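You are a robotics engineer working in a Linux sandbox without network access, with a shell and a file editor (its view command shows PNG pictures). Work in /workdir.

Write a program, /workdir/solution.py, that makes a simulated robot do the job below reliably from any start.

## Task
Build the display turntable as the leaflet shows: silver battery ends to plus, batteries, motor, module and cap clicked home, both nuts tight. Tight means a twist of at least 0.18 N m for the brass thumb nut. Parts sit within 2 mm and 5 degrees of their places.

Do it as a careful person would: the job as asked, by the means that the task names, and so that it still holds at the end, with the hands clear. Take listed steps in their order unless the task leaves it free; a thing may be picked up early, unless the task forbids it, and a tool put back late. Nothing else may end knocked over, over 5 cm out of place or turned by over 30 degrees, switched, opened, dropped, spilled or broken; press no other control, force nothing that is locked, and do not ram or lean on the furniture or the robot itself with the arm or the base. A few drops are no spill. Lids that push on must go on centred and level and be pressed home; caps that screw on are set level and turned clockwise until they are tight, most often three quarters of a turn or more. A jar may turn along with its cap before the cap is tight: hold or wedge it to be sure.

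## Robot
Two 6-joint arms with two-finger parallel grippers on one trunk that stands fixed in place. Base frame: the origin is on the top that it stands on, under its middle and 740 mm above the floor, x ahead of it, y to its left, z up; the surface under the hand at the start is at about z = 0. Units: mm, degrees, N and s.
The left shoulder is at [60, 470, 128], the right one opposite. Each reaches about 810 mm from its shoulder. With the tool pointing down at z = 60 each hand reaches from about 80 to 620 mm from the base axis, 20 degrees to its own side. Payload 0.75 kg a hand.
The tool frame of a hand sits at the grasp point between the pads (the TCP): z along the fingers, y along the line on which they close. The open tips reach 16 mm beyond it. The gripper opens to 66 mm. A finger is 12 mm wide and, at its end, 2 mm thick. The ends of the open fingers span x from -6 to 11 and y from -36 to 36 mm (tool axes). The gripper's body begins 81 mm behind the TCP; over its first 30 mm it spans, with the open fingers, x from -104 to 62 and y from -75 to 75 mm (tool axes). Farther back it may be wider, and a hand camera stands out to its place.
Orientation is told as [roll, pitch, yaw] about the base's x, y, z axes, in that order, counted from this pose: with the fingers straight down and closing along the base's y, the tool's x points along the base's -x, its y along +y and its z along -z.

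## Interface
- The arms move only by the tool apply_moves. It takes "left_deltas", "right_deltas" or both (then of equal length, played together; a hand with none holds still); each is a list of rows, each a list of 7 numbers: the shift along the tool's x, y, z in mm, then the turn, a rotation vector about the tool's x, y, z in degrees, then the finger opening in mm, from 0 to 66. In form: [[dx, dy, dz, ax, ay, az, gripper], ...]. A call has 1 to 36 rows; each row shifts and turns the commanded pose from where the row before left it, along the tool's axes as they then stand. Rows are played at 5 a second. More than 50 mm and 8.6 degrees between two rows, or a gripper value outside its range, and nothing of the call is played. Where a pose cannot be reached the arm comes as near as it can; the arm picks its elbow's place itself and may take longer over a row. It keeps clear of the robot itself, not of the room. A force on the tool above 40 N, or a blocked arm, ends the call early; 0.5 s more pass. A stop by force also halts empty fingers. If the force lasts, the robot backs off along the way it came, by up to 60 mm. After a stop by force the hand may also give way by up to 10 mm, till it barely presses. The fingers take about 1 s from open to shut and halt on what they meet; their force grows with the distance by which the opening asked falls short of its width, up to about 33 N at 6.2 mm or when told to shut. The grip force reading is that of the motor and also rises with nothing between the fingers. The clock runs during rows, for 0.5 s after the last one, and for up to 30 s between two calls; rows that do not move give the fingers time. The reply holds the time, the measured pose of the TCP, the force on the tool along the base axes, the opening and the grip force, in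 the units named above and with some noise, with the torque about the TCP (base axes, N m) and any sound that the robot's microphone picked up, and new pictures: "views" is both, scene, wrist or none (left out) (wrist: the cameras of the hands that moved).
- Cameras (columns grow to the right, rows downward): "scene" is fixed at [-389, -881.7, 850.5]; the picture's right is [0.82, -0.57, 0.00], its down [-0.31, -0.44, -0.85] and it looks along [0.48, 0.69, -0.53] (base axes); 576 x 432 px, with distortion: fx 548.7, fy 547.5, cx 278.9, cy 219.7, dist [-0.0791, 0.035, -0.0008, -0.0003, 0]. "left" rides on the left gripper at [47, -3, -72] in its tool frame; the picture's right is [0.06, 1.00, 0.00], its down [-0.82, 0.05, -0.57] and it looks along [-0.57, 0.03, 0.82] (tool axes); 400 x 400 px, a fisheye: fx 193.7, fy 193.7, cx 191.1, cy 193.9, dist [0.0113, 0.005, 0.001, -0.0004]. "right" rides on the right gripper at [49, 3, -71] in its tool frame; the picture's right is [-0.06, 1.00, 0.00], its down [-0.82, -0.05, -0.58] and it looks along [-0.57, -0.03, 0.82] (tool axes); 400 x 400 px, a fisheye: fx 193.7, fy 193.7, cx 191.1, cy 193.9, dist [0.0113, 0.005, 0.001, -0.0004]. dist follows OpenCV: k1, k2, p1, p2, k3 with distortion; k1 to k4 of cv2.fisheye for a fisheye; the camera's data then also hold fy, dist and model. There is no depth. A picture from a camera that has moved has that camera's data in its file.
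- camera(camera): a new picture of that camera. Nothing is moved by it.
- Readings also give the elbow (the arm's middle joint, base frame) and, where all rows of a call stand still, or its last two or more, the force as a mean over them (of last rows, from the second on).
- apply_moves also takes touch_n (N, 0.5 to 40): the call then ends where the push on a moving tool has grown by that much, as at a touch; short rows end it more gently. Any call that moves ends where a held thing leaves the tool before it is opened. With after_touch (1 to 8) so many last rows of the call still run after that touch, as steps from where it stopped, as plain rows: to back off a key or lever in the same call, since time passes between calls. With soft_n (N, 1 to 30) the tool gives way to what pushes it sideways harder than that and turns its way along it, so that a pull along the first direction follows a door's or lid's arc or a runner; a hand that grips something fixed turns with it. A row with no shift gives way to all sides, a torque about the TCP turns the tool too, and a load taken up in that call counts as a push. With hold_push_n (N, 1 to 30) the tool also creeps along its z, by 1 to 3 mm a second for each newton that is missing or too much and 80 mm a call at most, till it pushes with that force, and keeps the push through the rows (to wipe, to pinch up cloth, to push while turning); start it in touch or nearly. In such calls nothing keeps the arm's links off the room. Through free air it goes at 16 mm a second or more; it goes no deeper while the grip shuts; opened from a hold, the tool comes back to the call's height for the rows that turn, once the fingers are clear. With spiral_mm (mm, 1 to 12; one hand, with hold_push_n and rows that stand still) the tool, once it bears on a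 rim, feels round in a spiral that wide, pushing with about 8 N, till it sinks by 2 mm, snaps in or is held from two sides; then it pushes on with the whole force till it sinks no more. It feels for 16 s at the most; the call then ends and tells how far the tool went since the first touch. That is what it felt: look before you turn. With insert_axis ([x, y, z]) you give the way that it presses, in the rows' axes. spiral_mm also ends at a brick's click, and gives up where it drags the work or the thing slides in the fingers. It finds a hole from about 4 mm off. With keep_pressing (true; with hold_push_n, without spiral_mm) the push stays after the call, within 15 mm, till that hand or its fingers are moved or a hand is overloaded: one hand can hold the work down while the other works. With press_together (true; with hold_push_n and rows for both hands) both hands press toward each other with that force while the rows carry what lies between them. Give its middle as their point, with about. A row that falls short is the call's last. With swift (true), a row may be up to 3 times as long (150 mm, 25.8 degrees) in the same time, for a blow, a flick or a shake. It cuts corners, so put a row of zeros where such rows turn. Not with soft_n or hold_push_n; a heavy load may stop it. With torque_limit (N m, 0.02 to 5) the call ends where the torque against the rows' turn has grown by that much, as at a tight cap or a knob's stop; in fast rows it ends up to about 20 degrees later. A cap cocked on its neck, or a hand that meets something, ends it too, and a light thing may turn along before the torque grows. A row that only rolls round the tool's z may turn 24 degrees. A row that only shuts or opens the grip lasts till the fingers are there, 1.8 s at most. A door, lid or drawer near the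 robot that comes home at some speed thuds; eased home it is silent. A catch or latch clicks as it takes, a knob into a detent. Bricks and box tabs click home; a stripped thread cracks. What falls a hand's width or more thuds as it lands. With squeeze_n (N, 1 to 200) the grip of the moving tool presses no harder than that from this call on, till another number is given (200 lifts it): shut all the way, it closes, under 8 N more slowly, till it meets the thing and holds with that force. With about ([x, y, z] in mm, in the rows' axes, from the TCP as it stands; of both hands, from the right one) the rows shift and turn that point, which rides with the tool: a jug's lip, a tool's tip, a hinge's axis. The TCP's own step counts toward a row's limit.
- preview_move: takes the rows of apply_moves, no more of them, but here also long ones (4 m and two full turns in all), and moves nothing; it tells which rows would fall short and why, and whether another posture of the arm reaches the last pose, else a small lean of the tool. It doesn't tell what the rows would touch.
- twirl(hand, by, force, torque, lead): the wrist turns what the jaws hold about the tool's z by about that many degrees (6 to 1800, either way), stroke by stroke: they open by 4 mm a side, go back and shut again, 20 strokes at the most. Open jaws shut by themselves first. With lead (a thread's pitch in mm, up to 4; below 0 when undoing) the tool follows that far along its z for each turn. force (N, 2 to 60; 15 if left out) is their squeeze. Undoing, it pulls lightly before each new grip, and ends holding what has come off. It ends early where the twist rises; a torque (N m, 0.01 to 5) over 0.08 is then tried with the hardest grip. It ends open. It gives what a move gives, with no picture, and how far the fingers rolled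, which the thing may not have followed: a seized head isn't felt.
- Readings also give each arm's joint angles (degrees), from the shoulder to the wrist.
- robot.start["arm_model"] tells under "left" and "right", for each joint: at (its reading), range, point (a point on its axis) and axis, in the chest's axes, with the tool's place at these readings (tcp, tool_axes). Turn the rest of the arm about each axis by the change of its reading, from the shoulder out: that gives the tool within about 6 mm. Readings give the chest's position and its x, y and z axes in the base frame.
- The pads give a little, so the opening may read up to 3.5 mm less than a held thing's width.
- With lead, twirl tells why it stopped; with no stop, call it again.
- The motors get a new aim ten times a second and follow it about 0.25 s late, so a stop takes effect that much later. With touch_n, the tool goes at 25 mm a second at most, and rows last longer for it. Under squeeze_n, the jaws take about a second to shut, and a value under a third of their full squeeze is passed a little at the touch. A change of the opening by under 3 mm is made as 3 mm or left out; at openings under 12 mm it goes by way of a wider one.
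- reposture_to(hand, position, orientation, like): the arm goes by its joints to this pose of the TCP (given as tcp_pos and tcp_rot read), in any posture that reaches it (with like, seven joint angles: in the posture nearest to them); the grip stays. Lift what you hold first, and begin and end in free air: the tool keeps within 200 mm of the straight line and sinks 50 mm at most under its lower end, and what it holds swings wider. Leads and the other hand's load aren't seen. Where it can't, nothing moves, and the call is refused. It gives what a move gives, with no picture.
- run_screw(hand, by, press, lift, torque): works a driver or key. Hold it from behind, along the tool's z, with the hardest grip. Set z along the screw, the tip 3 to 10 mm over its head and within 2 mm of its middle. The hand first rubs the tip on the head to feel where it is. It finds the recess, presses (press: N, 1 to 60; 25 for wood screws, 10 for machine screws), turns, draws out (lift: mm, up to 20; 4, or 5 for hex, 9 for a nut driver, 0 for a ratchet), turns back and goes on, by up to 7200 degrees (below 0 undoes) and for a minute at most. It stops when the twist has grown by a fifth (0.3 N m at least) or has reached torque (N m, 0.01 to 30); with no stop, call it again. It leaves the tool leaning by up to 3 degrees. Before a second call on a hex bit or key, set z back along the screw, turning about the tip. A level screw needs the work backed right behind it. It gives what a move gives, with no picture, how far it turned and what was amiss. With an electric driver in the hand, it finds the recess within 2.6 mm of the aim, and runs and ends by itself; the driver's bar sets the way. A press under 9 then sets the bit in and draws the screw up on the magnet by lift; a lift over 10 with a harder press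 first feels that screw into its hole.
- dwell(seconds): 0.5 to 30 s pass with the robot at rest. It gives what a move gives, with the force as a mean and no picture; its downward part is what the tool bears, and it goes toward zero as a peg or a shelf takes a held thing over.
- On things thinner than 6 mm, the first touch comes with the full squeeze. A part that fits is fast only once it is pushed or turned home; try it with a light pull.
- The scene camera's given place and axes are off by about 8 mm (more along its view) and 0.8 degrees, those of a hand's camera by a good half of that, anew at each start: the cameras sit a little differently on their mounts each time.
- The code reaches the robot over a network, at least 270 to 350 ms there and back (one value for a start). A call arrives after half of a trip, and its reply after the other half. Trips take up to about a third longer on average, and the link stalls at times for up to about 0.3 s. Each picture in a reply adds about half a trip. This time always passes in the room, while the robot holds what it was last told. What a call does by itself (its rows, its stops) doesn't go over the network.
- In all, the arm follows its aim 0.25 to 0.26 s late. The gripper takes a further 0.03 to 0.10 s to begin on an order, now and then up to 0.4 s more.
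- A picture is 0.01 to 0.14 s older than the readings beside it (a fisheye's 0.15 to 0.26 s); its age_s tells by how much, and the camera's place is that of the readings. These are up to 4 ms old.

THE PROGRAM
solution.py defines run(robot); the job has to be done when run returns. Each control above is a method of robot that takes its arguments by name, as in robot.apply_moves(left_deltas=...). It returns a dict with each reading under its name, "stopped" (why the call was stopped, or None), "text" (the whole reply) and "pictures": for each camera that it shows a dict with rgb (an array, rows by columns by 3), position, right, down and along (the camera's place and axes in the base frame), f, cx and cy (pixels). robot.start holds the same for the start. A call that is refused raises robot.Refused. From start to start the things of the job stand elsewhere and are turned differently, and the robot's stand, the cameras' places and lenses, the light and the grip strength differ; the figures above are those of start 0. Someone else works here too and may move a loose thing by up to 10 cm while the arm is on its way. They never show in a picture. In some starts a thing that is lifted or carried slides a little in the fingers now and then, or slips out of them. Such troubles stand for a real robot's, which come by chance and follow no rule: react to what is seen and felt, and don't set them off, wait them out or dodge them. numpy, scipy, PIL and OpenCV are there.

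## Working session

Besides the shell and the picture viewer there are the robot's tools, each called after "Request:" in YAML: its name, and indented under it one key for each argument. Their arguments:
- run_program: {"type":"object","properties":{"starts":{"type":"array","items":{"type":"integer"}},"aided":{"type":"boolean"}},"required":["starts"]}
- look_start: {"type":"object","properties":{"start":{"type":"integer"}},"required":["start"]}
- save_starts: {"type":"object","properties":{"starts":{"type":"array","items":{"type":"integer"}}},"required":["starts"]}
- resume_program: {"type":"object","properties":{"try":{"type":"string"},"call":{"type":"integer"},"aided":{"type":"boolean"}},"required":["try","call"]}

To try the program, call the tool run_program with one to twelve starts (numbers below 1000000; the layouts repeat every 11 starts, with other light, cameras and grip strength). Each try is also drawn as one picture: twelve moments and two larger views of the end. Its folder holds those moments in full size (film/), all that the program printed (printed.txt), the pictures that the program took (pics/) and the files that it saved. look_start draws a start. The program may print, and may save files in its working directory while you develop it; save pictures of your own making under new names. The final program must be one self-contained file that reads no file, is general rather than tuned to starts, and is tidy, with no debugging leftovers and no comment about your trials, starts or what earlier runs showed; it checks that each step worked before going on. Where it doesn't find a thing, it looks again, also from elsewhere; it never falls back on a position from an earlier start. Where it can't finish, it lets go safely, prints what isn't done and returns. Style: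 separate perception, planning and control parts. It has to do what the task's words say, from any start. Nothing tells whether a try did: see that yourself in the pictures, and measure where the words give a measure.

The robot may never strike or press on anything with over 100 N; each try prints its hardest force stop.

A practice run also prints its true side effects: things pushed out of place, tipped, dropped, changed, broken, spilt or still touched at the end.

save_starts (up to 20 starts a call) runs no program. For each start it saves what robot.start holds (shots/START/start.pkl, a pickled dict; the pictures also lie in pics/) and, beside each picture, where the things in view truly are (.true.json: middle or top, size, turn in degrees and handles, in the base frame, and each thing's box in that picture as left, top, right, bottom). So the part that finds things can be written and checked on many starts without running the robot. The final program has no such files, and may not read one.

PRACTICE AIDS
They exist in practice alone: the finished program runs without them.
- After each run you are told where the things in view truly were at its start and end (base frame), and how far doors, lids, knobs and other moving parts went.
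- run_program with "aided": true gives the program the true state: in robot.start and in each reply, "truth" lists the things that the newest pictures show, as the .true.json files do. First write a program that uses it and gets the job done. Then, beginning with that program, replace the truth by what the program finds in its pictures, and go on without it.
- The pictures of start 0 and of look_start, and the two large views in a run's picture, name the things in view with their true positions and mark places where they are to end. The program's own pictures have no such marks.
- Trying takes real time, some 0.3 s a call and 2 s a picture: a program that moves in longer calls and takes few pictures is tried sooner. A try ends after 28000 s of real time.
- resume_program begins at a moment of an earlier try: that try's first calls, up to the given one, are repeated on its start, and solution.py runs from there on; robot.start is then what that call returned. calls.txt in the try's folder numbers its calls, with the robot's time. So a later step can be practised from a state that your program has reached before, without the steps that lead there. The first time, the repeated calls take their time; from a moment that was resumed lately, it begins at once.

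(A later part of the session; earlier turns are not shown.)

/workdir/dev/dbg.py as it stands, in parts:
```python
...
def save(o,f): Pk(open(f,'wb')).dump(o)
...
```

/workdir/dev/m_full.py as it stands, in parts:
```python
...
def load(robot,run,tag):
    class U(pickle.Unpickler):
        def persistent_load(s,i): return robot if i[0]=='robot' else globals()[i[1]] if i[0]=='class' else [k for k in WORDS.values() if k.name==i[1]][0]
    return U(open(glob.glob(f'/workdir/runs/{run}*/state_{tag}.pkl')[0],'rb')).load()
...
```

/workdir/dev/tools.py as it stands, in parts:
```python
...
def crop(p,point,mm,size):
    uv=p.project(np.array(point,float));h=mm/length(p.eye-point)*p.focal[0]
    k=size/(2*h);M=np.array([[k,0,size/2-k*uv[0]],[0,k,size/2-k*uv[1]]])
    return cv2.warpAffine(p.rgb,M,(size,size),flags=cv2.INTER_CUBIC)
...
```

Request:
run_program:
  starts: [134,135,136,137,138,139,140,141,142,144,165,145]
  aided: false

```text
start 134: the program ran to its end; ended at 1942 s after 997 calls; force stops 0; side effects: none; picture: runs/049_start134/film.png
truly, at the start (base frame, mm): white gear middle [272.0, -208.0, 17.0], turned -14.0 degrees; yellow gear middle [217.0, -131.0, 17.0], turned 87.0 degrees; blue gear middle [443.0, -332.0, 17.0], turned 150.0 degrees; red drive gear middle [358.0, -348.0, 39.0], turned -90.0 degrees; clear top plate middle [423.0, 285.0, 18.0], turned -90.0 degrees; steel ball middle [302.0, 315.0, 17.0], turned -150.0 degrees; steel ball middle [247.0, 137.0, 17.0], turned 128.0 degrees; steel ball middle [66.0, 220.0, 7.0], turned -81.0 degrees; black platter middle [418.0, -215.0, 19.0], turned -90.0 degrees; green battery middle [248.0, 458.0, 7.0], turned -1.0 degrees; green battery middle [255.0, 355.0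, 17.0], turned -90.0 degrees; brass thumb nut middle [206.0, 75.0, 11.0], turned -21.0 degrees; brass thumb nut middle [205.0, -209.0, 11.0], turned 115.0 degrees; round motor middle [286.0, 229.0, 22.0], turned -134.0 degrees; speed module middle [383.0, 417.0, 16.0], turned 77.0 degrees; silver centre cap middle [501.0, -401.0, 11.0], turned 76.0 degrees
truly, at the end (base frame, mm): white gear middle [334.0, -30.0, 47.0], turned -7.0 degrees; yellow gear middle [362.0, -45.0, 52.0], turned 86.0 degrees; red drive gear middle [363.0, 10.0, 84.0], turned -46.0 degrees; clear top plate middle [363.0, 10.0, 76.0], turned -90.0 degrees; steel ball middle [338.0, -35.0, 80.0], turned 179.0 degrees; steel ball middle [338.0, 56.0, 80.0], turned 82.0 degrees; steel ball middle [416.0, 11.0, 80.0], turned -33.0 degrees; black platter middle [363.0, 10.0, 95.0], turned -46.0 degrees; brass thumb nut middle [421.0, -69.0, 79.0], turned 37.0 degrees; brass thumb nut middle [305.0, 88.0, 79.0], turned -23.0 degrees; silver centre cap middle [363.0, 10.0, 111.0], turned -151.0 degrees; yellow paint bottle middle [381.0, -694.0, 41.0], turned -90.0 degrees; needle oil bottle middle [325.0, -694.0, 31.0], turned -90.0 degrees; small colour cup middle [439.0, -694.0, 24.0], turned -90.0 degrees; green paint bottle middle [381.0, -752.0, 41.0], turned -90.0 degrees; cleaner bottle middle [381.0, -810.0, 44.0], turned -90.0 degrees
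Trying again: the white gear has moved.
Trying again: the white gear is not where it was seen.
A nut is tight; the wrist read 0.49 N m.
A nut is tight; the wrist read 0.43 N m.
The turntable is built.

start 135: the program ran to its end; ended at 2157 s after 1561 calls; force stops 0; side effects: none; picture: runs/049_start135/film.png
truly, at the start (base frame, mm): white gear middle [213.0, -395.0, 17.0], turned -90.0 degrees; yellow gear middle [207.0, -180.0, 17.0], turned 25.0 degrees; blue gear middle [235.0, -311.0, 17.0], turned -5.0 degrees; red drive gear middle [476.0, -430.0, 36.0], turned 32.0 degrees; clear top plate middle [433.0, 306.0, 18.0], turned -171.0 degrees; steel ball middle [433.0, 192.0, 17.0], turned 55.0 degrees; steel ball middle [203.0, 112.0, 17.0], turned -179.0 degrees; steel ball middle [401.0, 193.0, 17.0], turned -162.0 degrees; black platter middle [368.0, -265.0, 19.0], turned -90.0 degrees; green battery middle [229.0, 351.0, 17.0], turned -179.0 degrees; green battery middle [191.0, 273.0, 19.0], turned 26.0 degrees; brass thumb nut middle [308.0, 148.0, 17.0], turned 23.0 degrees; brass thumb nut middle [273.0, 104.0, 17.0], turned -88.0 degrees; round motor middle [222.0, 172.0, 22.0], turned 51.0 degrees; speed module middle [174.0, 72.0, 19.0], turned -123.0 degrees; silver centre cap middle [332.0, -388.0, 17.0], turned 36.0 degrees
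truly, at the end (base frame, mm): white gear middle [285.0, -80.0, 47.0], turned -59.0 degrees; yellow gear middle [312.0, -95.0, 52.0], turned 32.0 degrees; red drive gear middle [313.0, -40.0, 84.0], turned 85.0 degrees; clear top plate middle [313.0, -39.0, 76.0], turned -90.0 degrees; steel ball middle [287.0, -85.0, 80.0], turned 9.0 degrees; steel ball middle [365.0, -40.0, 80.0], turned 165.0 degrees; steel ball middle [287.0, 6.0, 80.0], turned -179.0 degrees; black platter middle [313.0, -40.0, 95.0], turned -94.0 degrees; brass thumb nut middle [255.0, 38.0, 79.0], turned -15.0 degrees; brass thumb nut middle [371.0, -118.0, 79.0], turned 25.0 degrees; silver centre cap middle [313.0, -40.0, 111.0], turned 81.0 degrees; yellow paint bottle middle [331.0, -744.0, 41.0], turned -90.0 degrees; small colour cup middle [389.0, -744.0, 24.0], turned -90.0 degrees; needle oil bottle middle [275.0, -744.0, 31.0], turned -90.0 degrees; green paint bottle middle [331.0, -802.0, 41.0], turned -90.0 degrees; turntable chassis middle [313.0, -40.0, 47.0], turned -90.0 degrees
Trying again: the battery is not where it was seen.
A nut is tight; the wrist read 0.42 N m.
A nut is tight; the wrist read 0.41 N m.
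The turntable is built.

start 136: the program ran to its end; ended at 1955 s after 969 calls; force stops 0; side effects: none; picture: runs/049_start136/film.png
truly, at the start (base frame, mm): white gear middle [349.0, -186.0, 17.0], turned -80.0 degrees; yellow gear middle [168.0, -155.0, 17.0], turned -155.0 degrees; blue gear middle [226.0, -228.0, 17.0], turned -72.0 degrees; red drive gear middle [317.0, -301.0, 39.0], turned 100.0 degrees; clear top plate middle [373.0, 335.0, 18.0], turned -90.0 degrees; steel ball middle [267.0, 452.0, 17.0], turned -16.0 degrees; steel ball middle [163.0, 95.0, 17.0], turned 37.0 degrees; steel ball middle [239.0, 294.0, 17.0], turned -116.0 degrees; black platter middle [451.0, -330.0, 19.0], turned 169.0 degrees; green battery middle [164.0, 203.0, 17.0], turned 9.0 degrees; green battery middle [134.0, 153.0, 7.0], turned -92.0 degrees; brass thumb nut middle [242.0, 185.0, 17.0], turned -114.0 degrees; brass thumb nut middle [187.0, -8.0, 17.0], turned -134.0 degrees; round motor middle [188.0, 346.0, 22.0], turned 131.0 degrees; speed module middle [212.0, 467.0, 16.0], turned 78.0 degrees; silver centre cap middle [451.0, -197.0, 17.0], turned -35.0 degrees
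truly, at the end (base frame, mm): yellow gear middle [311.0, 5.0, 52.0], turned -170.0 degrees; red drive gear middle [313.0, 59.0, 84.0], turned 133.0 degrees; clear top plate middle [313.0, 59.0, 76.0], turned -91.0 degrees; steel ball middle [287.0, 104.0, 80.0], turned -121.0 degrees; steel ball middle [287.0, 14.0, 80.0], turned 51.0 degrees; steel ball middle [365.0, 58.0, 80.0], turned -116.0 degrees; black platter middle [312.0, 59.0, 95.0], turned -137.0 degrees; brass thumb nut middle [255.0, 138.0, 79.0], turned -127.0 degrees; brass thumb nut middle [370.0, -19.0, 79.0], turned -140.0 degrees; silver centre cap middle [312.0, 59.0, 111.0], turned -5.0 degrees; yellow paint bottle middle [331.0, -644.0, 41.0], turned -90.0 degrees; small colour cup middle [389.0, -644.0, 24.0], turned -90.0 degrees; needle oil bottle middle [275.0, -644.0, 31.0], turned -90.0 degrees; green paint bottle middle [331.0, -702.0, 41.0], turned -90.0 degrees; cleaner bottle middle [331.0, -760.0, 44.0], turned -90.0 degrees; airbrush middle [268.0, -770.0, 17.0], turned -90.0 degrees
Trying again: the top plate has moved.
Trying again: the top plate is not where it was seen.
A nut is tight; the wrist read 0.49 N m.
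A nut is tight; the wrist read 0.40 N m.
Trying again: the right arm stopped: stopped in row 7 (right hand): the held thing left the tool; the commanded pose is now the measured one.
The turntable is built.

start 137: the program ran to its end; ended at 2221 s after 1273 calls; force stops 0; side effects: none; picture: runs/049_start137/film.png
truly, at the start (base frame, mm): white gear middle [243.0, -73.0, 17.0], turned -168.0 degrees; yellow gear middle [208.0, -146.0, 15.0], turned -131.0 degrees; blue gear middle [337.0, -271.0, 17.0], turned -20.0 degrees; red drive gear middle [351.0, -141.0, 39.0], turned -39.0 degrees; clear top plate middle [460.0, 339.0, 18.0], turned 178.0 degrees; steel ball middle [260.0, 63.0, 17.0], turned -13.0 degrees; steel ball middle [314.0, 145.0, 17.0], turned 155.0 degrees; steel ball middle [346.0, 161.0, 17.0], turned 14.0 degrees; black platter middle [505.0, -367.0, 19.0], turned 18.0 degrees; green battery middle [280.0, 284.0, 17.0], turned -148.0 degrees; green battery middle [214.0, 396.0, 17.0], turned -137.0 degrees; brass thumb nut middle [237.0, 263.0, 17.0], turned -41.0 degrees; brass thumb nut middle [214.0, 159.0, 17.0], turned 102.0 degrees; round motor middle [250.0, 100.0, 22.0], turned -91.0 degrees; speed module middle [279.0, 422.0, 9.0], turned -3.0 degrees; silver centre cap middle [265.0, -400.0, 11.0], turned -20.0 degrees
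truly, at the end (base frame, mm): white gear middle [336.0, -30.0, 47.0], turned -169.0 degrees; yellow gear middle [363.0, -44.0, 52.0], turned 133.0 degrees; red drive gear middle [364.0, 10.0, 84.0], turned -29.0 degrees; clear top plate middle [365.0, 9.0, 76.0], turned -90.0 degrees; steel ball middle [339.0, -36.0, 80.0], turned -23.0 degrees; steel ball middle [339.0, 55.0, 80.0], turned 165.0 degrees; steel ball middle [416.0, 11.0, 80.0], turned 25.0 degrees; black platter middle [364.0, 10.0, 95.0], turned 61.0 degrees; green battery middle [381.0, 71.0, 31.0], turned -90.0 degrees; green battery middle [343.0, 71.0, 31.0], turned -89.0 degrees; brass thumb nut middle [422.0, -67.0, 79.0], turned -134.0 degrees; brass thumb nut middle [305.0, 88.0, 79.0], turned 83.0 degrees; silver centre cap middle [364.0, 10.0, 111.0], turned 126.0 degrees; yellow paint bottle middle [381.0, -694.0, 41.0], turned -90.0 degrees; needle oil bottle middle [325.0, -694.0, 31.0], turned -90.0 degrees; small colour cup middle [439.0, -694.0, 24.0], turned -90.0 degrees
A nut is tight; the wrist read 0.37 N m.
A nut is tight; the wrist read 0.35 N m.
The turntable is built.

start 138: the program ran to its end; ended at 2008 s after 1372 calls; force stops 0; side effects: none; picture: runs/049_start138/film.png
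truly, at the start (base frame, mm): white gear middle [205.0, -433.0, 17.0], turned 127.0 degrees; yellow gear middle [234.0, -191.0, 17.0], turned 45.0 degrees; blue gear middle [213.0, -310.0, 17.0], turned -90.0 degrees; red drive gear middle [342.0, -391.0, 39.0], turned -25.0 degrees; clear top plate middle [373.0, 235.0, 18.0], turned -90.0 degrees; steel ball middle [278.0, 359.0, 17.0], turned -75.0 degrees; steel ball middle [168.0, 334.0, 17.0], turned 150.0 degrees; steel ball middle [152.0, -33.0, 7.0], turned 77.0 degrees; black platter middle [368.0, -265.0, 19.0], turned -90.0 degrees; green battery middle [209.0, 267.0, 17.0], turned 175.0 degrees; green battery middle [225.0, 334.0, 17.0], turned 92.0 degrees; brass thumb nut middle [305.0, 97.0, 17.0], turned -41.0 degrees; brass thumb nut middle [200.0, -119.0, 17.0], turned 120.0 degrees; round motor middle [185.0, 88.0, 22.0], turned 16.0 degrees; speed module middle [179.0, 174.0, 19.0], turned 167.0 degrees; silver centre cap middle [457.0, -413.0, 17.0], turned 50.0 degrees
truly, at the end (base frame, mm): white gear middle [285.0, -80.0, 47.0], turned 173.0 degrees; yellow gear middle [312.0, -94.0, 52.0], turned 45.0 degrees; red drive gear middle [313.0, -39.0, 84.0], turned 26.0 degrees; clear top plate middle [313.0, -40.0, 76.0], turned -90.0 degrees; steel ball middle [287.0, 6.0, 80.0], turned -104.0 degrees; steel ball middle [288.0, -85.0, 80.0], turned 14.0 degrees; steel ball middle [366.0, -41.0, 80.0], turned 137.0 degrees; black platter middle [313.0, -39.0, 95.0], turned -64.0 degrees; brass thumb nut middle [255.0, 39.0, 79.0], turned -58.0 degrees; brass thumb nut middle [371.0, -118.0, 79.0], turned 111.0 degrees; silver centre cap middle [313.0, -39.0, 111.0], turned 95.0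 degrees; yellow paint bottle middle [331.0, -744.0, 41.0], turned -90.0 degrees; needle oil bottle middle [275.0, -744.0, 31.0], turned -90.0 degrees; small colour cup middle [389.0, -744.0, 24.0], turned -90.0 degrees; green paint bottle middle [331.0, -802.0, 41.0], turned -90.0 degrees
A nut is tight; the wrist read 0.55 N m.
A nut is tight; the wrist read 0.37 N m.
The turntable is built.

start 139: the program ran to its end; ended at 2208 s after 1040 calls; force stops 0; side effects: none; picture: runs/049_start139/film.png
truly, at the start (base frame, mm): white gear middle [270.0, -298.0, 15.0], turned -121.0 degrees; yellow gear middle [224.0, -137.0, 17.0], turned -127.0 degrees; blue gear middle [257.0, -219.0, 17.0], turned -113.0 degrees; red drive gear middle [401.0, -243.0, 39.0], turned 79.0 degrees; clear top plate middle [493.0, 419.0, 18.0], turned -173.0 degrees; steel ball middle [252.0, 285.0, 17.0], turned 171.0 degrees; steel ball middle [220.0, 277.0, 17.0], turned 20.0 degrees; steel ball middle [240.0, 30.0, 17.0], turned 88.0 degrees; black platter middle [418.0, -115.0, 19.0], turned -90.0 degrees; green battery middle [304.0, 553.0, 7.0], turned -148.0 degrees; green battery middle [309.0, 425.0, 17.0], turned -6.0 degrees; brass thumb nut middle [220.0, 323.0, 17.0], turned -65.0 degrees; brass thumb nut middle [278.0, -47.0, 17.0], turned -43.0 degrees; round motor middle [219.0, 453.0, 22.0], turned 105.0 degrees; speed module middle [361.0, 249.0, 19.0], turned -105.0 degrees; silver centre cap middle [496.0, -242.0, 17.0], turned -69.0 degrees
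truly, at the end (base frame, mm): yellow gear middle [361.0, 56.0, 52.0], turned -128.0 degrees; clear top plate middle [362.0, 111.0, 76.0], turned -89.0 degrees; black platter middle [363.0, 110.0, 95.0], turned -26.0 degrees; brass thumb nut middle [304.0, 188.0, 79.0], turned -89.0 degrees; brass thumb nut middle [420.0, 32.0, 79.0], turned -52.0 degrees; silver centre cap middle [363.0, 110.0, 111.0], turned 5.0 degrees; yellow paint bottle middle [381.0, -594.0, 41.0], turned -90.0 degrees; needle oil bottle middle [325.0, -594.0, 31.0], turned -90.0 degrees; small colour cup middle [439.0, -594.0, 24.0], turned -90.0 degrees; green paint bottle middle [381.0, -652.0, 41.0], turned -90.0 degrees; cleaner bottle middle [381.0, -710.0, 44.0], turned -90.0 degrees; airbrush middle [318.0, -720.0, 17.0], turned -90.0 degrees; airbrush project board middle [461.0, -710.0, 5.0], turned -90.0 degrees; red paint bottle middle [381.0, -768.0, 41.0], turned -90.0 degrees; turntable chassis middle [362.0, 110.0, 47.0], turned -90.0 degrees; turntable project board middle [363.0, 110.0, 7.0], turned -90.0 degrees
Trying again: the left arm stopped: stopped in row 5 (left hand): the held thing left the tool; the commanded pose is now the measured one.
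A nut is tight; the wrist read 0.42 N m.
A nut is tight; the wrist read 0.41 N m.
The turntable is built.

start 140: the program ran to its end; ended at 2295 s after 1323 calls; force stops 0; side effects: none; picture: runs/049_start140/film.png
truly, at the start (base frame, mm): white gear middle [286.0, -273.0, 17.0], turned 76.0 degrees; yellow gear middle [202.0, -33.0, 14.0], turned 154.0 degrees; blue gear middle [508.0, -254.0, 17.0], turned -112.0 degrees; red drive gear middle [382.0, -266.0, 39.0], turned 158.0 degrees; clear top plate middle [496.0, 440.0, 18.0], turned 3.0 degrees; steel ball middle [235.0, 426.0, 17.0], turned 172.0 degrees; steel ball middle [113.0, 144.0, 7.0], turned -82.0 degrees; steel ball middle [206.0, 240.0, 7.0], turned 117.0 degrees; black platter middle [347.0, -72.0, 19.0], turned 88.0 degrees; green battery middle [325.0, 249.0, 17.0], turned 3.0 degrees; green battery middle [251.0, 567.0, 7.0], turned 168.0 degrees; brass thumb nut middle [217.0, 186.0, 17.0], turned 124.0 degrees; brass thumb nut middle [285.0, 370.0, 17.0], turned -91.0 degrees; round motor middle [258.0, 259.0, 22.0], turned 104.0 degrees; speed module middle [228.0, 315.0, 19.0], turned -50.0 degrees; silver centre cap middle [271.0, -208.0, 17.0], turned -104.0 degrees
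truly, at the end (base frame, mm): clear top plate middle [362.0, 111.0, 76.0], turned -90.0 degrees; black platter middle [362.0, 111.0, 95.0], turned 142.0 degrees; brass thumb nut middle [304.0, 189.0, 79.0], turned 113.0 degrees; brass thumb nut middle [420.0, 33.0, 79.0], turned -166.0 degrees; silver centre cap middle [363.0, 110.0, 111.0], turned -59.0 degrees; yellow paint bottle middle [381.0, -594.0, 41.0], turned -90.0 degrees; needle oil bottle middle [325.0, -594.0, 31.0], turned -90.0 degrees; small colour cup middle [439.0, -594.0, 24.0], turned -90.0 degrees; green paint bottle middle [381.0, -652.0, 41.0], turned -90.0 degrees; cleaner bottle middle [381.0, -710.0, 44.0], turned -90.0 degrees; airbrush middle [318.0, -720.0, 17.0], turned -90.0 degrees; airbrush project board middle [461.0, -710.0, 5.0], turned -90.0 degrees; red paint bottle middle [381.0, -768.0, 41.0], turned -90.0 degrees; turntable chassis middle [362.0, 111.0, 47.0], turned -90.0 degrees; turntable project board middle [363.0, 110.0, 7.0], turned -90.0 degrees; airbrush caddy middle [552.0, -710.0, 21.0], turned -90.0 degrees
A nut is tight; the wrist read 0.43 N m.
A nut is tight; the wrist read 0.38 N m.
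The turntable is built.

start 141: the program ran to its end; ended at 2183 s after 1101 calls; force stops 0; side effects: none; picture: runs/049_start141/film.png
truly, at the start (base frame, mm): white gear middle [284.0, -236.0, 17.0], turned 71.0 degrees; yellow gear middle [240.0, 6.0, 17.0], turned 96.0 degrees; blue gear middle [226.0, -135.0, 17.0], turned 89.0 degrees; red drive gear middle [356.0, -302.0, 37.0], turned 174.0 degrees; clear top plate middle [423.0, 385.0, 18.0], turned -90.0 degrees; steel ball middle [335.0, 241.0, 17.0], turned 148.0 degrees; steel ball middle [204.0, 87.0, 7.0], turned -14.0 degrees; steel ball middle [301.0, 235.0, 17.0], turned 162.0 degrees; black platter middle [418.0, -115.0, 19.0], turned -90.0 degrees; green battery middle [325.0, 470.0, 17.0], turned -81.0 degrees; green battery middle [223.0, 292.0, 17.0], turned 152.0 degrees; brass thumb nut middle [311.0, -20.0, 17.0], turned 33.0 degrees; brass thumb nut middle [205.0, 202.0, 12.0], turned 66.0 degrees; round motor middle [233.0, 354.0, 22.0], turned 126.0 degrees; speed module middle [207.0, 438.0, 16.0], turned -44.0 degrees; silver centre cap middle [434.0, -278.0, 17.0], turned -104.0 degrees
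truly, at the end (base frame, mm): clear top plate middle [362.0, 111.0, 76.0], turned -91.0 degrees; black platter middle [362.0, 110.0, 95.0], turned -64.0 degrees; brass thumb nut middle [304.0, 188.0, 79.0], turned 53.0 degrees; brass thumb nut middle [420.0, 32.0, 79.0], turned 155.0 degrees; silver centre cap middle [363.0, 110.0, 111.0], turned -27.0 degrees; yellow paint bottle middle [381.0, -594.0, 41.0], turned -90.0 degrees; needle oil bottle middle [325.0, -594.0, 31.0], turned -90.0 degrees; small colour cup middle [439.0, -594.0, 24.0], turned -90.0 degrees; green paint bottle middle [381.0, -652.0, 41.0], turned -90.0 degrees; cleaner bottle middle [381.0, -710.0, 44.0], turned -90.0 degrees; airbrush middle [318.0, -720.0, 17.0], turned -90.0 degrees; airbrush project board middle [461.0, -710.0, 5.0], turned -90.0 degrees; red paint bottle middle [381.0, -768.0, 41.0], turned -90.0 degrees; turntable chassis middle [362.0, 110.0, 47.0], turned -90.0 degrees; turntable project board middle [363.0, 110.0, 7.0], turned -90.0 degrees; airbrush caddy middle [552.0, -710.0, 21.0], turned -90.0 degrees
A nut is tight; the wrist read 0.43 N m.
A nut is tight; the wrist read 0.44 N m.
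The turntable is built.

start 142: the program ran to its end; ended at 1863 s after 891 calls; force stops 0; side effects: none; picture: runs/049_start142/film.png
truly, at the start (base frame, mm): white gear middle [266.0, -382.0, 17.0], turned -93.0 degrees; yellow gear middle [181.0, -132.0, 17.0], turned -110.0 degrees; blue gear middle [171.0, -275.0, 17.0], turned -70.0 degrees; red drive gear middle [358.0, -399.0, 39.0], turned -70.0 degrees; clear top plate middle [360.0, 353.0, 18.0], turned 95.0 degrees; steel ball middle [438.0, 225.0, 17.0], turned -39.0 degrees; steel ball middle [270.0, 102.0, 17.0], turned 60.0 degrees; steel ball middle [232.0, 105.0, 17.0], turned 136.0 degrees; black platter middle [388.0, -279.0, 19.0], turned -179.0 degrees; green battery middle [211.0, 161.0, 17.0], turned 38.0 degrees; green battery middle [375.0, 206.0, 17.0], turned -89.0 degrees; brass thumb nut middle [165.0, 32.0, 17.0], turned -81.0 degrees; brass thumb nut middle [245.0, -262.0, 17.0], turned -60.0 degrees; round motor middle [309.0, 154.0, 22.0], turned 24.0 degrees; speed module middle [154.0, 198.0, 15.0], turned 169.0 degrees; silver centre cap middle [434.0, -413.0, 17.0], turned 171.0 degrees
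truly, at the end (base frame, mm): white gear middle [285.0, -80.0, 47.0], turned -61.0 degrees; yellow gear middle [312.0, -94.0, 52.0], turned -126.0 degrees; red drive gear middle [313.0, -40.0, 84.0], turned -24.0 degrees; clear top plate middle [313.0, -40.0, 76.0], turned -90.0 degrees; steel ball middle [287.0, -84.0, 80.0], turned -85.0 degrees; steel ball middle [287.0, 6.0, 80.0], turned 118.0 degrees; steel ball middle [365.0, -40.0, 80.0], turned 166.0 degrees; black platter middle [313.0, -39.0, 95.0], turned -112.0 degrees; brass thumb nut middle [255.0, 38.0, 79.0], turned -106.0 degrees; brass thumb nut middle [371.0, -118.0, 79.0], turned -81.0 degrees; silver centre cap middle [313.0, -40.0, 111.0], turned -144.0 degrees; yellow paint bottle middle [331.0, -744.0, 41.0], turned -90.0 degrees; small colour cup middle [389.0, -744.0, 24.0], turned -90.0 degrees; needle oil bottle middle [275.0, -744.0, 31.0], turned -90.0 degrees; green paint bottle middle [331.0, -802.0, 41.0], turned -90.0 degrees; turntable chassis middle [313.0, -40.0, 47.0], turned -90.0 degrees
A nut is tight; the wrist read 0.38 N m.
A nut is tight; the wrist read 0.38 N m.
The turntable is built.

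start 144: the program ran to its end; ended at 2265 s after 1171 calls; force stops 0; side effects: none; picture: runs/049_start144/film.png
truly, at the start (base frame, mm): white gear middle [518.0, -288.0, 16.0], turned 86.0 degrees; yellow gear middle [225.0, -63.0, 17.0], turned 19.0 degrees; blue gear middle [228.0, -137.0, 17.0], turned -9.0 degrees; red drive gear middle [382.0, -257.0, 39.0], turned -45.0 degrees; clear top plate middle [423.0, 385.0, 18.0], turned -90.0 degrees; steel ball middle [202.0, 93.0, 7.0], turned 99.0 degrees; steel ball middle [246.0, 240.0, 17.0], turned -90.0 degrees; steel ball middle [238.0, 303.0, 17.0], turned 110.0 degrees; black platter middle [418.0, -115.0, 19.0], turned -90.0 degrees; green battery middle [308.0, 249.0, 17.0], turned 150.0 degrees; green battery middle [203.0, 197.0, 7.0], turned -87.0 degrees; brass thumb nut middle [257.0, 140.0, 17.0], turned -126.0 degrees; brass thumb nut middle [288.0, -100.0, 17.0], turned 127.0 degrees; round motor middle [247.0, 410.0, 22.0], turned -13.0 degrees; speed module middle [241.0, 18.0, 19.0], turned 39.0 degrees; silver centre cap middle [319.0, -154.0, 17.0], turned 151.0 degrees
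truly, at the end (base frame, mm): clear top plate middle [363.0, 110.0, 76.0], turned -90.0 degrees; black platter middle [363.0, 110.0, 95.0], turned 30.0 degrees; brass thumb nut middle [305.0, 188.0, 79.0], turned 164.0 degrees; brass thumb nut middle [421.0, 32.0, 79.0], turned 120.0 degrees; silver centre cap middle [362.0, 110.0, 111.0], turned -149.0 degrees; yellow paint bottle middle [381.0, -594.0, 41.0], turned -90.0 degrees; needle oil bottle middle [325.0, -594.0, 31.0], turned -90.0 degrees; green paint bottle middle [381.0, -652.0, 41.0], turned -90.0 degrees; cleaner bottle middle [381.0, -710.0, 44.0], turned -90.0 degrees; airbrush middle [318.0, -720.0, 17.0], turned -90.0 degrees; airbrush project board middle [461.0, -710.0, 5.0], turned -90.0 degrees; red paint bottle middle [381.0, -768.0, 41.0], turned -90.0 degrees; turntable chassis middle [363.0, 110.0, 47.0], turned -90.0 degrees; turntable project board middle [363.0, 110.0, 7.0], turned -90.0 degrees; airbrush caddy middle [552.0, -710.0, 21.0], turned -90.0 degrees; blue paint bottle middle [381.0, -826.0, 41.0], turned -90.0 degrees
Trying again: the battery is not where it was seen.
A nut is tight; the wrist read 0.44 N m.
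A nut is tight; the wrist read 0.42 N m.
Trying again: the ball has moved.
The turntable is built.

start 165: the program ran to its end; ended at 2215 s after 1090 calls; force stops 0; side effects: none; picture: runs/049_start165/film.png
truly, at the start (base frame, mm): white gear middle [213.0, -245.0, 17.0], turned -90.0 degrees; yellow gear middle [210.0, -42.0, 17.0], turned 170.0 degrees; blue gear middle [283.0, -176.0, 17.0], turned 153.0 degrees; red drive gear middle [288.0, -263.0, 39.0], turned -123.0 degrees; clear top plate middle [373.0, 385.0, 18.0], turned -90.0 degrees; steel ball middle [249.0, 297.0, 17.0], turned 125.0 degrees; steel ball middle [262.0, 229.0, 17.0], turned -174.0 degrees; steel ball middle [180.0, 25.0, 17.0], turned -162.0 degrees; black platter middle [468.0, -258.0, 18.0], turned -87.0 degrees; green battery middle [209.0, 522.0, 7.0], turned -12.0 degrees; green battery middle [189.0, 285.0, 17.0], turned -1.0 degrees; brass thumb nut middle [241.0, 411.0, 17.0], turned -171.0 degrees; brass thumb nut middle [183.0, 188.0, 17.0], turned -92.0 degrees; round motor middle [224.0, 340.0, 22.0], turned 77.0 degrees; speed module middle [158.0, 120.0, 17.0], turned -134.0 degrees; silver centre cap middle [476.0, -141.0, 11.0], turned 87.0 degrees
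truly, at the end (base frame, mm): clear top plate middle [313.0, 110.0, 76.0], turned -90.0 degrees; black platter middle [313.0, 110.0, 95.0], turned -77.0 degrees; brass thumb nut middle [255.0, 188.0, 79.0], turned 99.0 degrees; brass thumb nut middle [371.0, 32.0, 79.0], turned -134.0 degrees; silver centre cap middle [313.0, 110.0, 111.0], turned 77.0 degrees; yellow paint bottle middle [331.0, -594.0, 41.0], turned -90.0 degrees; needle oil bottle middle [275.0, -594.0, 31.0], turned -90.0 degrees; small colour cup middle [389.0, -594.0, 24.0], turned -90.0 degrees; green paint bottle middle [331.0, -652.0, 41.0], turned -90.0 degrees; cleaner bottle middle [331.0, -710.0, 44.0], turned -90.0 degrees; airbrush middle [268.0, -720.0, 17.0], turned -90.0 degrees; airbrush project board middle [411.0, -710.0, 5.0], turned -90.0 degrees; red paint bottle middle [331.0, -768.0, 41.0], turned -90.0 degrees; airbrush caddy middle [502.0, -710.0, 21.0], turned -90.0 degrees; turntable chassis middle [313.0, 110.0, 47.0], turned -90.0 degrees; turntable project board middle [313.0, 110.0, 7.0], turned -90.0 degrees
A nut is tight; the wrist read 0.53 N m.
A nut is tight; the wrist read 0.44 N m.
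Trying again: the ball is not where it was seen.
The turntable is built.

start 145: the program ran to its end; ended at 1983 s after 1082 calls; force stops 0; side effects: none; picture: runs/049_start145/film.png
truly, at the start (base frame, mm): white gear middle [272.0, -208.0, 17.0], turned -14.0 degrees; yellow gear middle [217.0, -131.0, 17.0], turned 87.0 degrees; blue gear middle [443.0, -332.0, 17.0], turned 150.0 degrees; red drive gear middle [358.0, -348.0, 39.0], turned -90.0 degrees; clear top plate middle [423.0, 285.0, 18.0], turned -90.0 degrees; steel ball middle [302.0, 315.0, 17.0], turned -150.0 degrees; steel ball middle [247.0, 137.0, 17.0], turned 128.0 degrees; steel ball middle [66.0, 220.0, 7.0], turned -81.0 degrees; black platter middle [418.0, -215.0, 19.0], turned -90.0 degrees; green battery middle [248.0, 458.0, 7.0], turned -1.0 degrees; green battery middle [255.0, 355.0, 17.0], turned -90.0 degrees; brass thumb nut middle [206.0, 75.0, 11.0], turned -21.0 degrees; brass thumb nut middle [205.0, -209.0, 11.0], turned 115.0 degrees; round motor middle [286.0, 229.0, 22.0], turned -134.0 degrees; speed module middle [383.0, 417.0, 16.0], turned 77.0 degrees; silver centre cap middle [501.0, -401.0, 11.0], turned 76.0 degrees
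truly, at the end (base frame, mm): white gear middle [335.0, -30.0, 47.0], turned -2.0 degrees; yellow gear middle [363.0, -44.0, 52.0], turned 83.0 degrees; red drive gear middle [364.0, 10.0, 84.0], turned -45.0 degrees; clear top plate middle [364.0, 9.0, 76.0], turned -90.0 degrees; steel ball middle [339.0, -36.0, 80.0], turned 179.0 degrees; steel ball middle [339.0, 54.0, 80.0], turned 128.0 degrees; steel ball middle [417.0, 10.0, 80.0], turned -52.0 degrees; black platter middle [364.0, 10.0, 95.0], turned -45.0 degrees; brass thumb nut middle [305.0, 88.0, 79.0], turned -53.0 degrees; brass thumb nut middle [421.0, -68.0, 79.0], turned -26.0 degrees; silver centre cap middle [364.0, 10.0, 111.0], turned -149.0 degrees; yellow paint bottle middle [381.0, -694.0, 41.0], turned -90.0 degrees; needle oil bottle middle [325.0, -694.0, 31.0], turned -90.0 degrees; small colour cup middle [439.0, -694.0, 24.0], turned -90.0 degrees; green paint bottle middle [381.0, -752.0, 41.0], turned -90.0 degrees; cleaner bottle middle [381.0, -810.0, 44.0], turned -90.0 degrees
Trying again: the battery has moved.
Trying again: the battery is not where it was seen.
A nut is tight; the wrist read 0.39 N m.
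A nut is tight; the wrist read 0.39 N m.
Trying again: the right arm stopped: stopped in row 6 (right hand): the held thing left the tool; the commanded pose is now the measured one.
The turntable is built.
```

```bash
cd /workdir; ls; ls runs | tail -15; ls runs/049_start134* ; cmp solution.py tidy_v18.py && echo same; wc solution.py
```

```text
build.py
dev
pics
runs
s0.txt
s1.txt
shots
solution.py
src
src_v10
src_v11
src_v12
src_v13
src_v14
src_v15
src_v16
src_v17
src_v18
src_v7
src_v8
src_v9
start0
tidy_v16.py
tidy_v18.py
048_start131
048_start133
048_start49
049_start134
049_start135
049_start136
049_start137
049_start138
049_start139
049_start140
049_start141
049_start142
049_start144
049_start145
049_start165
calls.txt
film
film.png
pics
printed.txt
solution.py
same
  2719  15672 127755 solution.py
```

```bash
cd /workdir; ls runs/049_start134/film; ls runs/049_start134/pics | wc -l; ls runs/049_start134/pics | tail -12; cat runs/049_start134/printed.txt | head -40; python3 -c "
from PIL import Image
im=Image.open('runs/049_start134/film.png'); print(im.size)
import glob
for f in sorted(glob.glob('runs/049_start134/film/*')): print(f, Image.open(f).size)
"
```

```text
00_0s.png
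01_55s.png
02_119s.png
03_198s.png
04_305s.png
05_474s.png
06_653s.png
07_849s.png
08_1046s.png
09_1289s.png
10_1588s.png
11_1942s.png
408
976_right.json
976_right.png
977_right.json
977_right.png
987_right.json
987_right.png
989_right.json
989_right.png
990_right.json
990_right.png
991_right.json
991_right.png
Trying again: the white gear has moved.
Trying again: the white gear is not where it was seen.
A nut is tight; the wrist read 0.49 N m.
A nut is tight; the wrist read 0.43 N m.
The turntable is built.
(1280, 1000)
runs/049_start134/film/00_0s.png (640, 400)
runs/049_start134/film/01_55s.png (640, 400)
runs/049_start134/film/02_119s.png (640, 400)
runs/049_start134/film/03_198s.png (640, 400)
runs/049_start134/film/04_305s.png (640, 400)
runs/049_start134/film/05_474s.png (640, 400)
runs/049_start134/film/06_653s.png (640, 400)
runs/049_start134/film/07_849s.png (640, 400)
runs/049_start134/film/08_1046s.png (640, 400)
runs/049_start134/film/09_1289s.png (640, 400)
runs/049_start134/film/10_1588s.png (640, 400)
runs/049_start134/film/11_1942s.png (640, 400)
```

View /workdir/runs/049_start134/film.png

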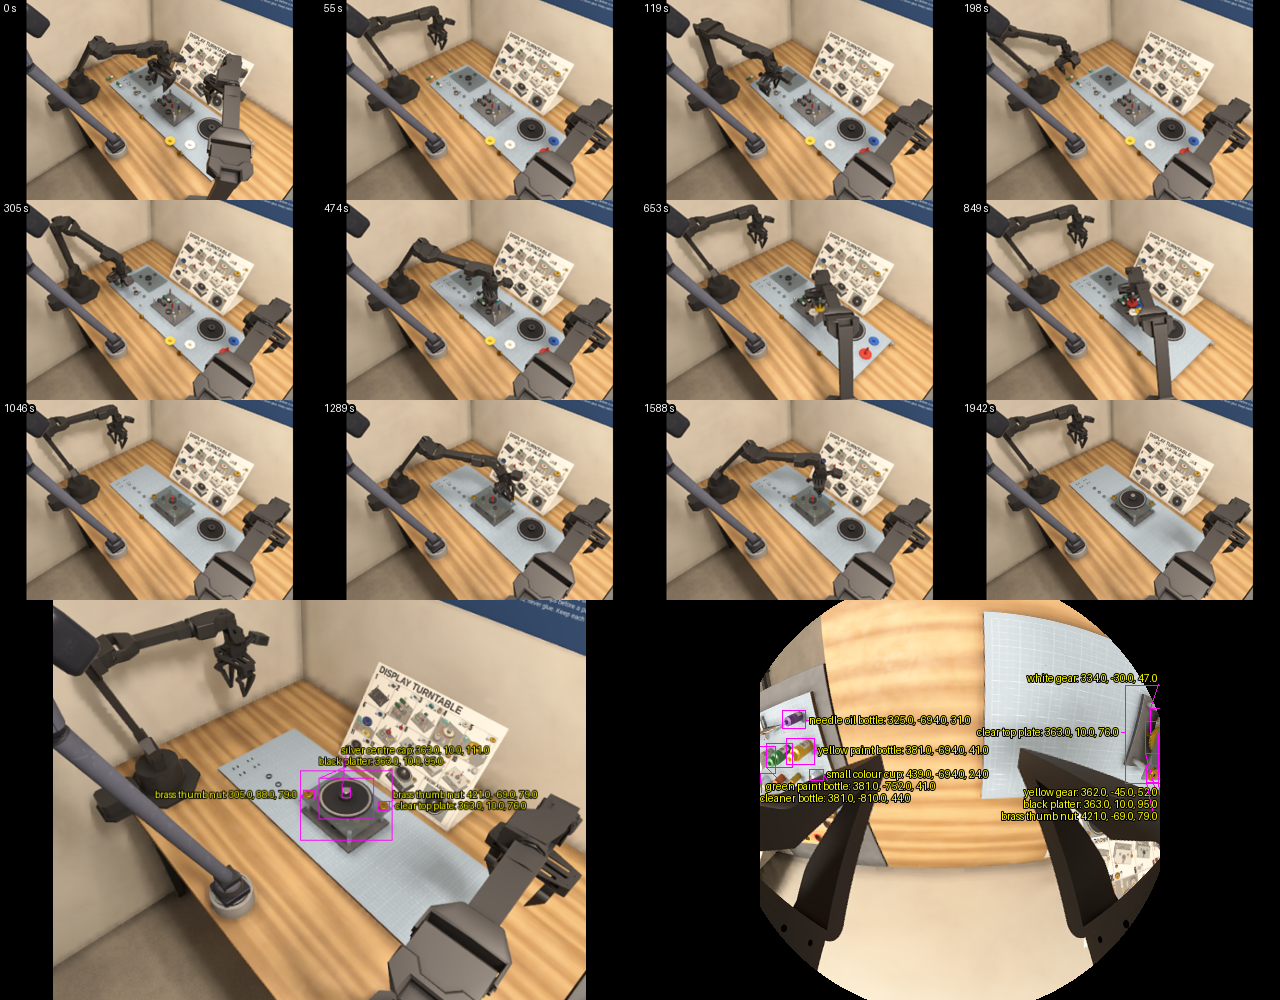

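```bash
cd /workdir; python3 - <<'E'
from PIL import Image, ImageDraw
import glob
ds=sorted(glob.glob('runs/049_start*'))
W,H=430,330
M=Image.new('RGB',(W*4,H*3))
for i,d in enumerate(ds):
    f=sorted(glob.glob(d+'/film/*.png'))[-1]
    im=Image.open(f).convert('RGB').crop((110,10,560,355)).resize((W,H),Image.LANCZOS)
    ImageDraw.Draw(im).text((4,4),d[-3:],fill=(255,0,0))
    M.paste(im,((i%4)*W,(i//4)*H))
M.save('/tmp/ends.png')
E
head -30 runs/049_start134/calls.txt; wc -l runs/049_start134/calls.txt; cat runs/049_start134/pics/976_right.json
```

```text
1 2.4 s reposture_to
2 4.3 s reposture_to
3 5.8 s apply_moves
4 10.6 s apply_moves
5 14.1 s apply_moves
6 18.7 s apply_moves
7 23.8 s apply_moves
8 30.2 s apply_moves
9 33.2 s apply_moves
10 36.2 s apply_moves
11 39.6 s apply_moves
12 43.1 s apply_moves
13 48.3 s apply_moves
14 55.4 s apply_moves
15 56.8 s apply_moves
16 61.6 s apply_moves
17 67.0 s apply_moves
18 72.0 s apply_moves
19 77.0 s apply_moves
20 84.1 s apply_moves
21 87.9 s apply_moves
22 90.9 s apply_moves
23 94.3 s apply_moves
24 98.6 s apply_moves
25 103.7 s apply_moves
26 112.4 s apply_moves
27 115.1 s apply_moves
28 118.1 s apply_moves
29 118.6 s preview_move
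30 121.6 s apply_moves
997 runs/049_start134/calls.txt
{"position": [434.6, -256.2, 201.5], "right": [-0.9447, -0.327, -0.0253], "down": [-0.2875, 0.7884, 0.5438], "along": [-0.1579, 0.5211, -0.8388], "f": 193.7, "cx": 191.1, "cy": 193.9, "fy": 193.7, "dist": [0.0113, 0.005, 0.001, -0.0004], "model": "fisheye", "age_s": 0.215}
```

View /tmp/ends.png

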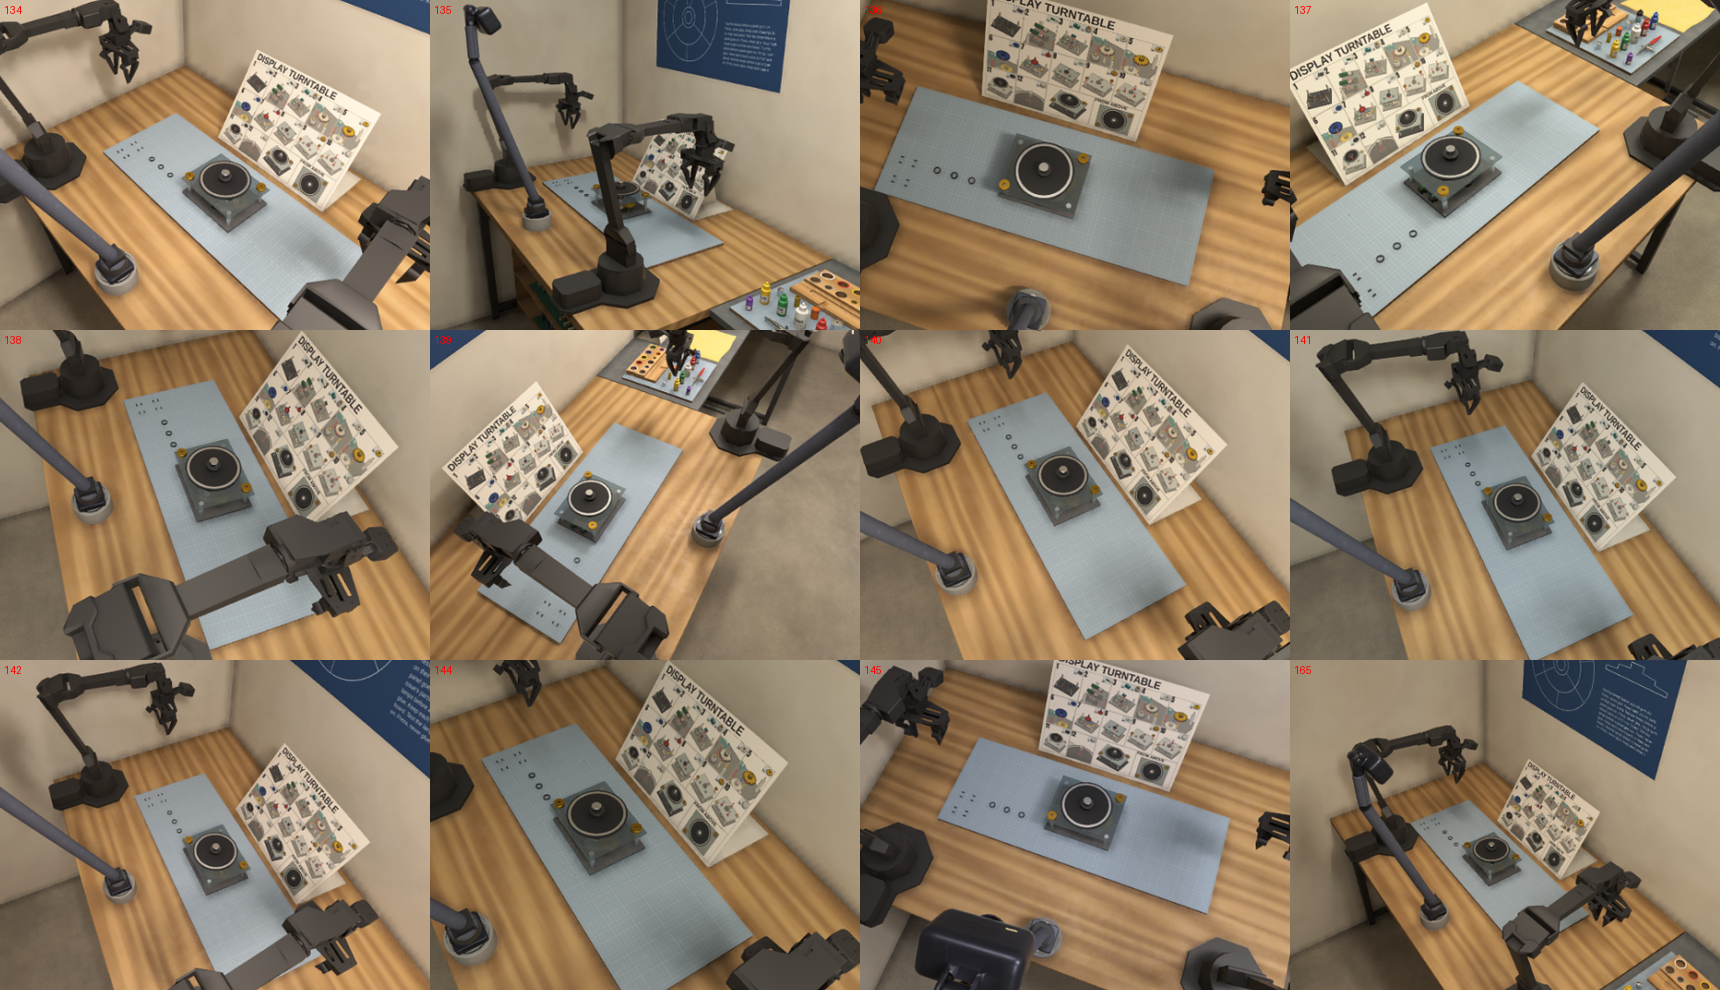

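```bash
cd /workdir; python3 - <<'E'
from PIL import Image, ImageDraw
import glob, json, numpy as np, cv2, os
ds=sorted(glob.glob('runs/049_start*'))
W=400
M=Image.new('RGB',(W*4,W*3))
for i,d in enumerate(ds):
    best=[]
    for f in glob.glob(d+'/pics/*.png'):
        if 'scene' in f: continue
        n=int(os.path.basename(f).split('_')[0])
        j=json.load(open(f[:-4]+'.json'))
        p=np.array(j['position']); a=np.array(j['along'])
        hit=p+a*((45-p[2])/a[2])
        if abs(hit[1])>90 or not 280<hit[0]<450: continue
        im=cv2.cvtColor(cv2.imread(f),cv2.COLOR_BGR2HSV)[90:290,90:290]
        h,s,v=[im[...,k].astype(int) for k in range(3)]
        red=(((h<6)|(h>172))&(s>150)&(v>110)).sum(); blue=((h>100)&(h<120)&(s>140)&(v>90)).sum(); yel=((h>20)&(h<32)&(s>150)&(v>140)).sum()
        best.append((min(red,blue*1.5,yel*1.5),n,f))
    best.sort(reverse=True)
    good=[b for b in best if b[0]>0.35*best[0][0]]
    b=max(good,key=lambda b:b[1])
    print(d[-3:],b[1],sorted(g[1] for g in good))
    im=Image.open(b[2]).convert('RGB').crop((70,60,320,310)).resize((W,W),Image.LANCZOS)
    ImageDraw.Draw(im).text((4,4),d[-3:]+' '+str(b[1]),fill=(255,0,0))
    M.paste(im,((i%4)*W,(i//4)*W))
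M.save('/tmp/inner.png')
E
```

```text
134 483 [374, 460, 483]
135 1122 [1122]
136 309 [309]
137 646 [646]
138 739 [715, 738, 739]
139 516 [516]
140 798 [798]
141 540 [540]
142 415 [384, 403, 415]
144 585 [585]
145 514 [395, 396, 439, 495, 514]
165 39 [39]
```

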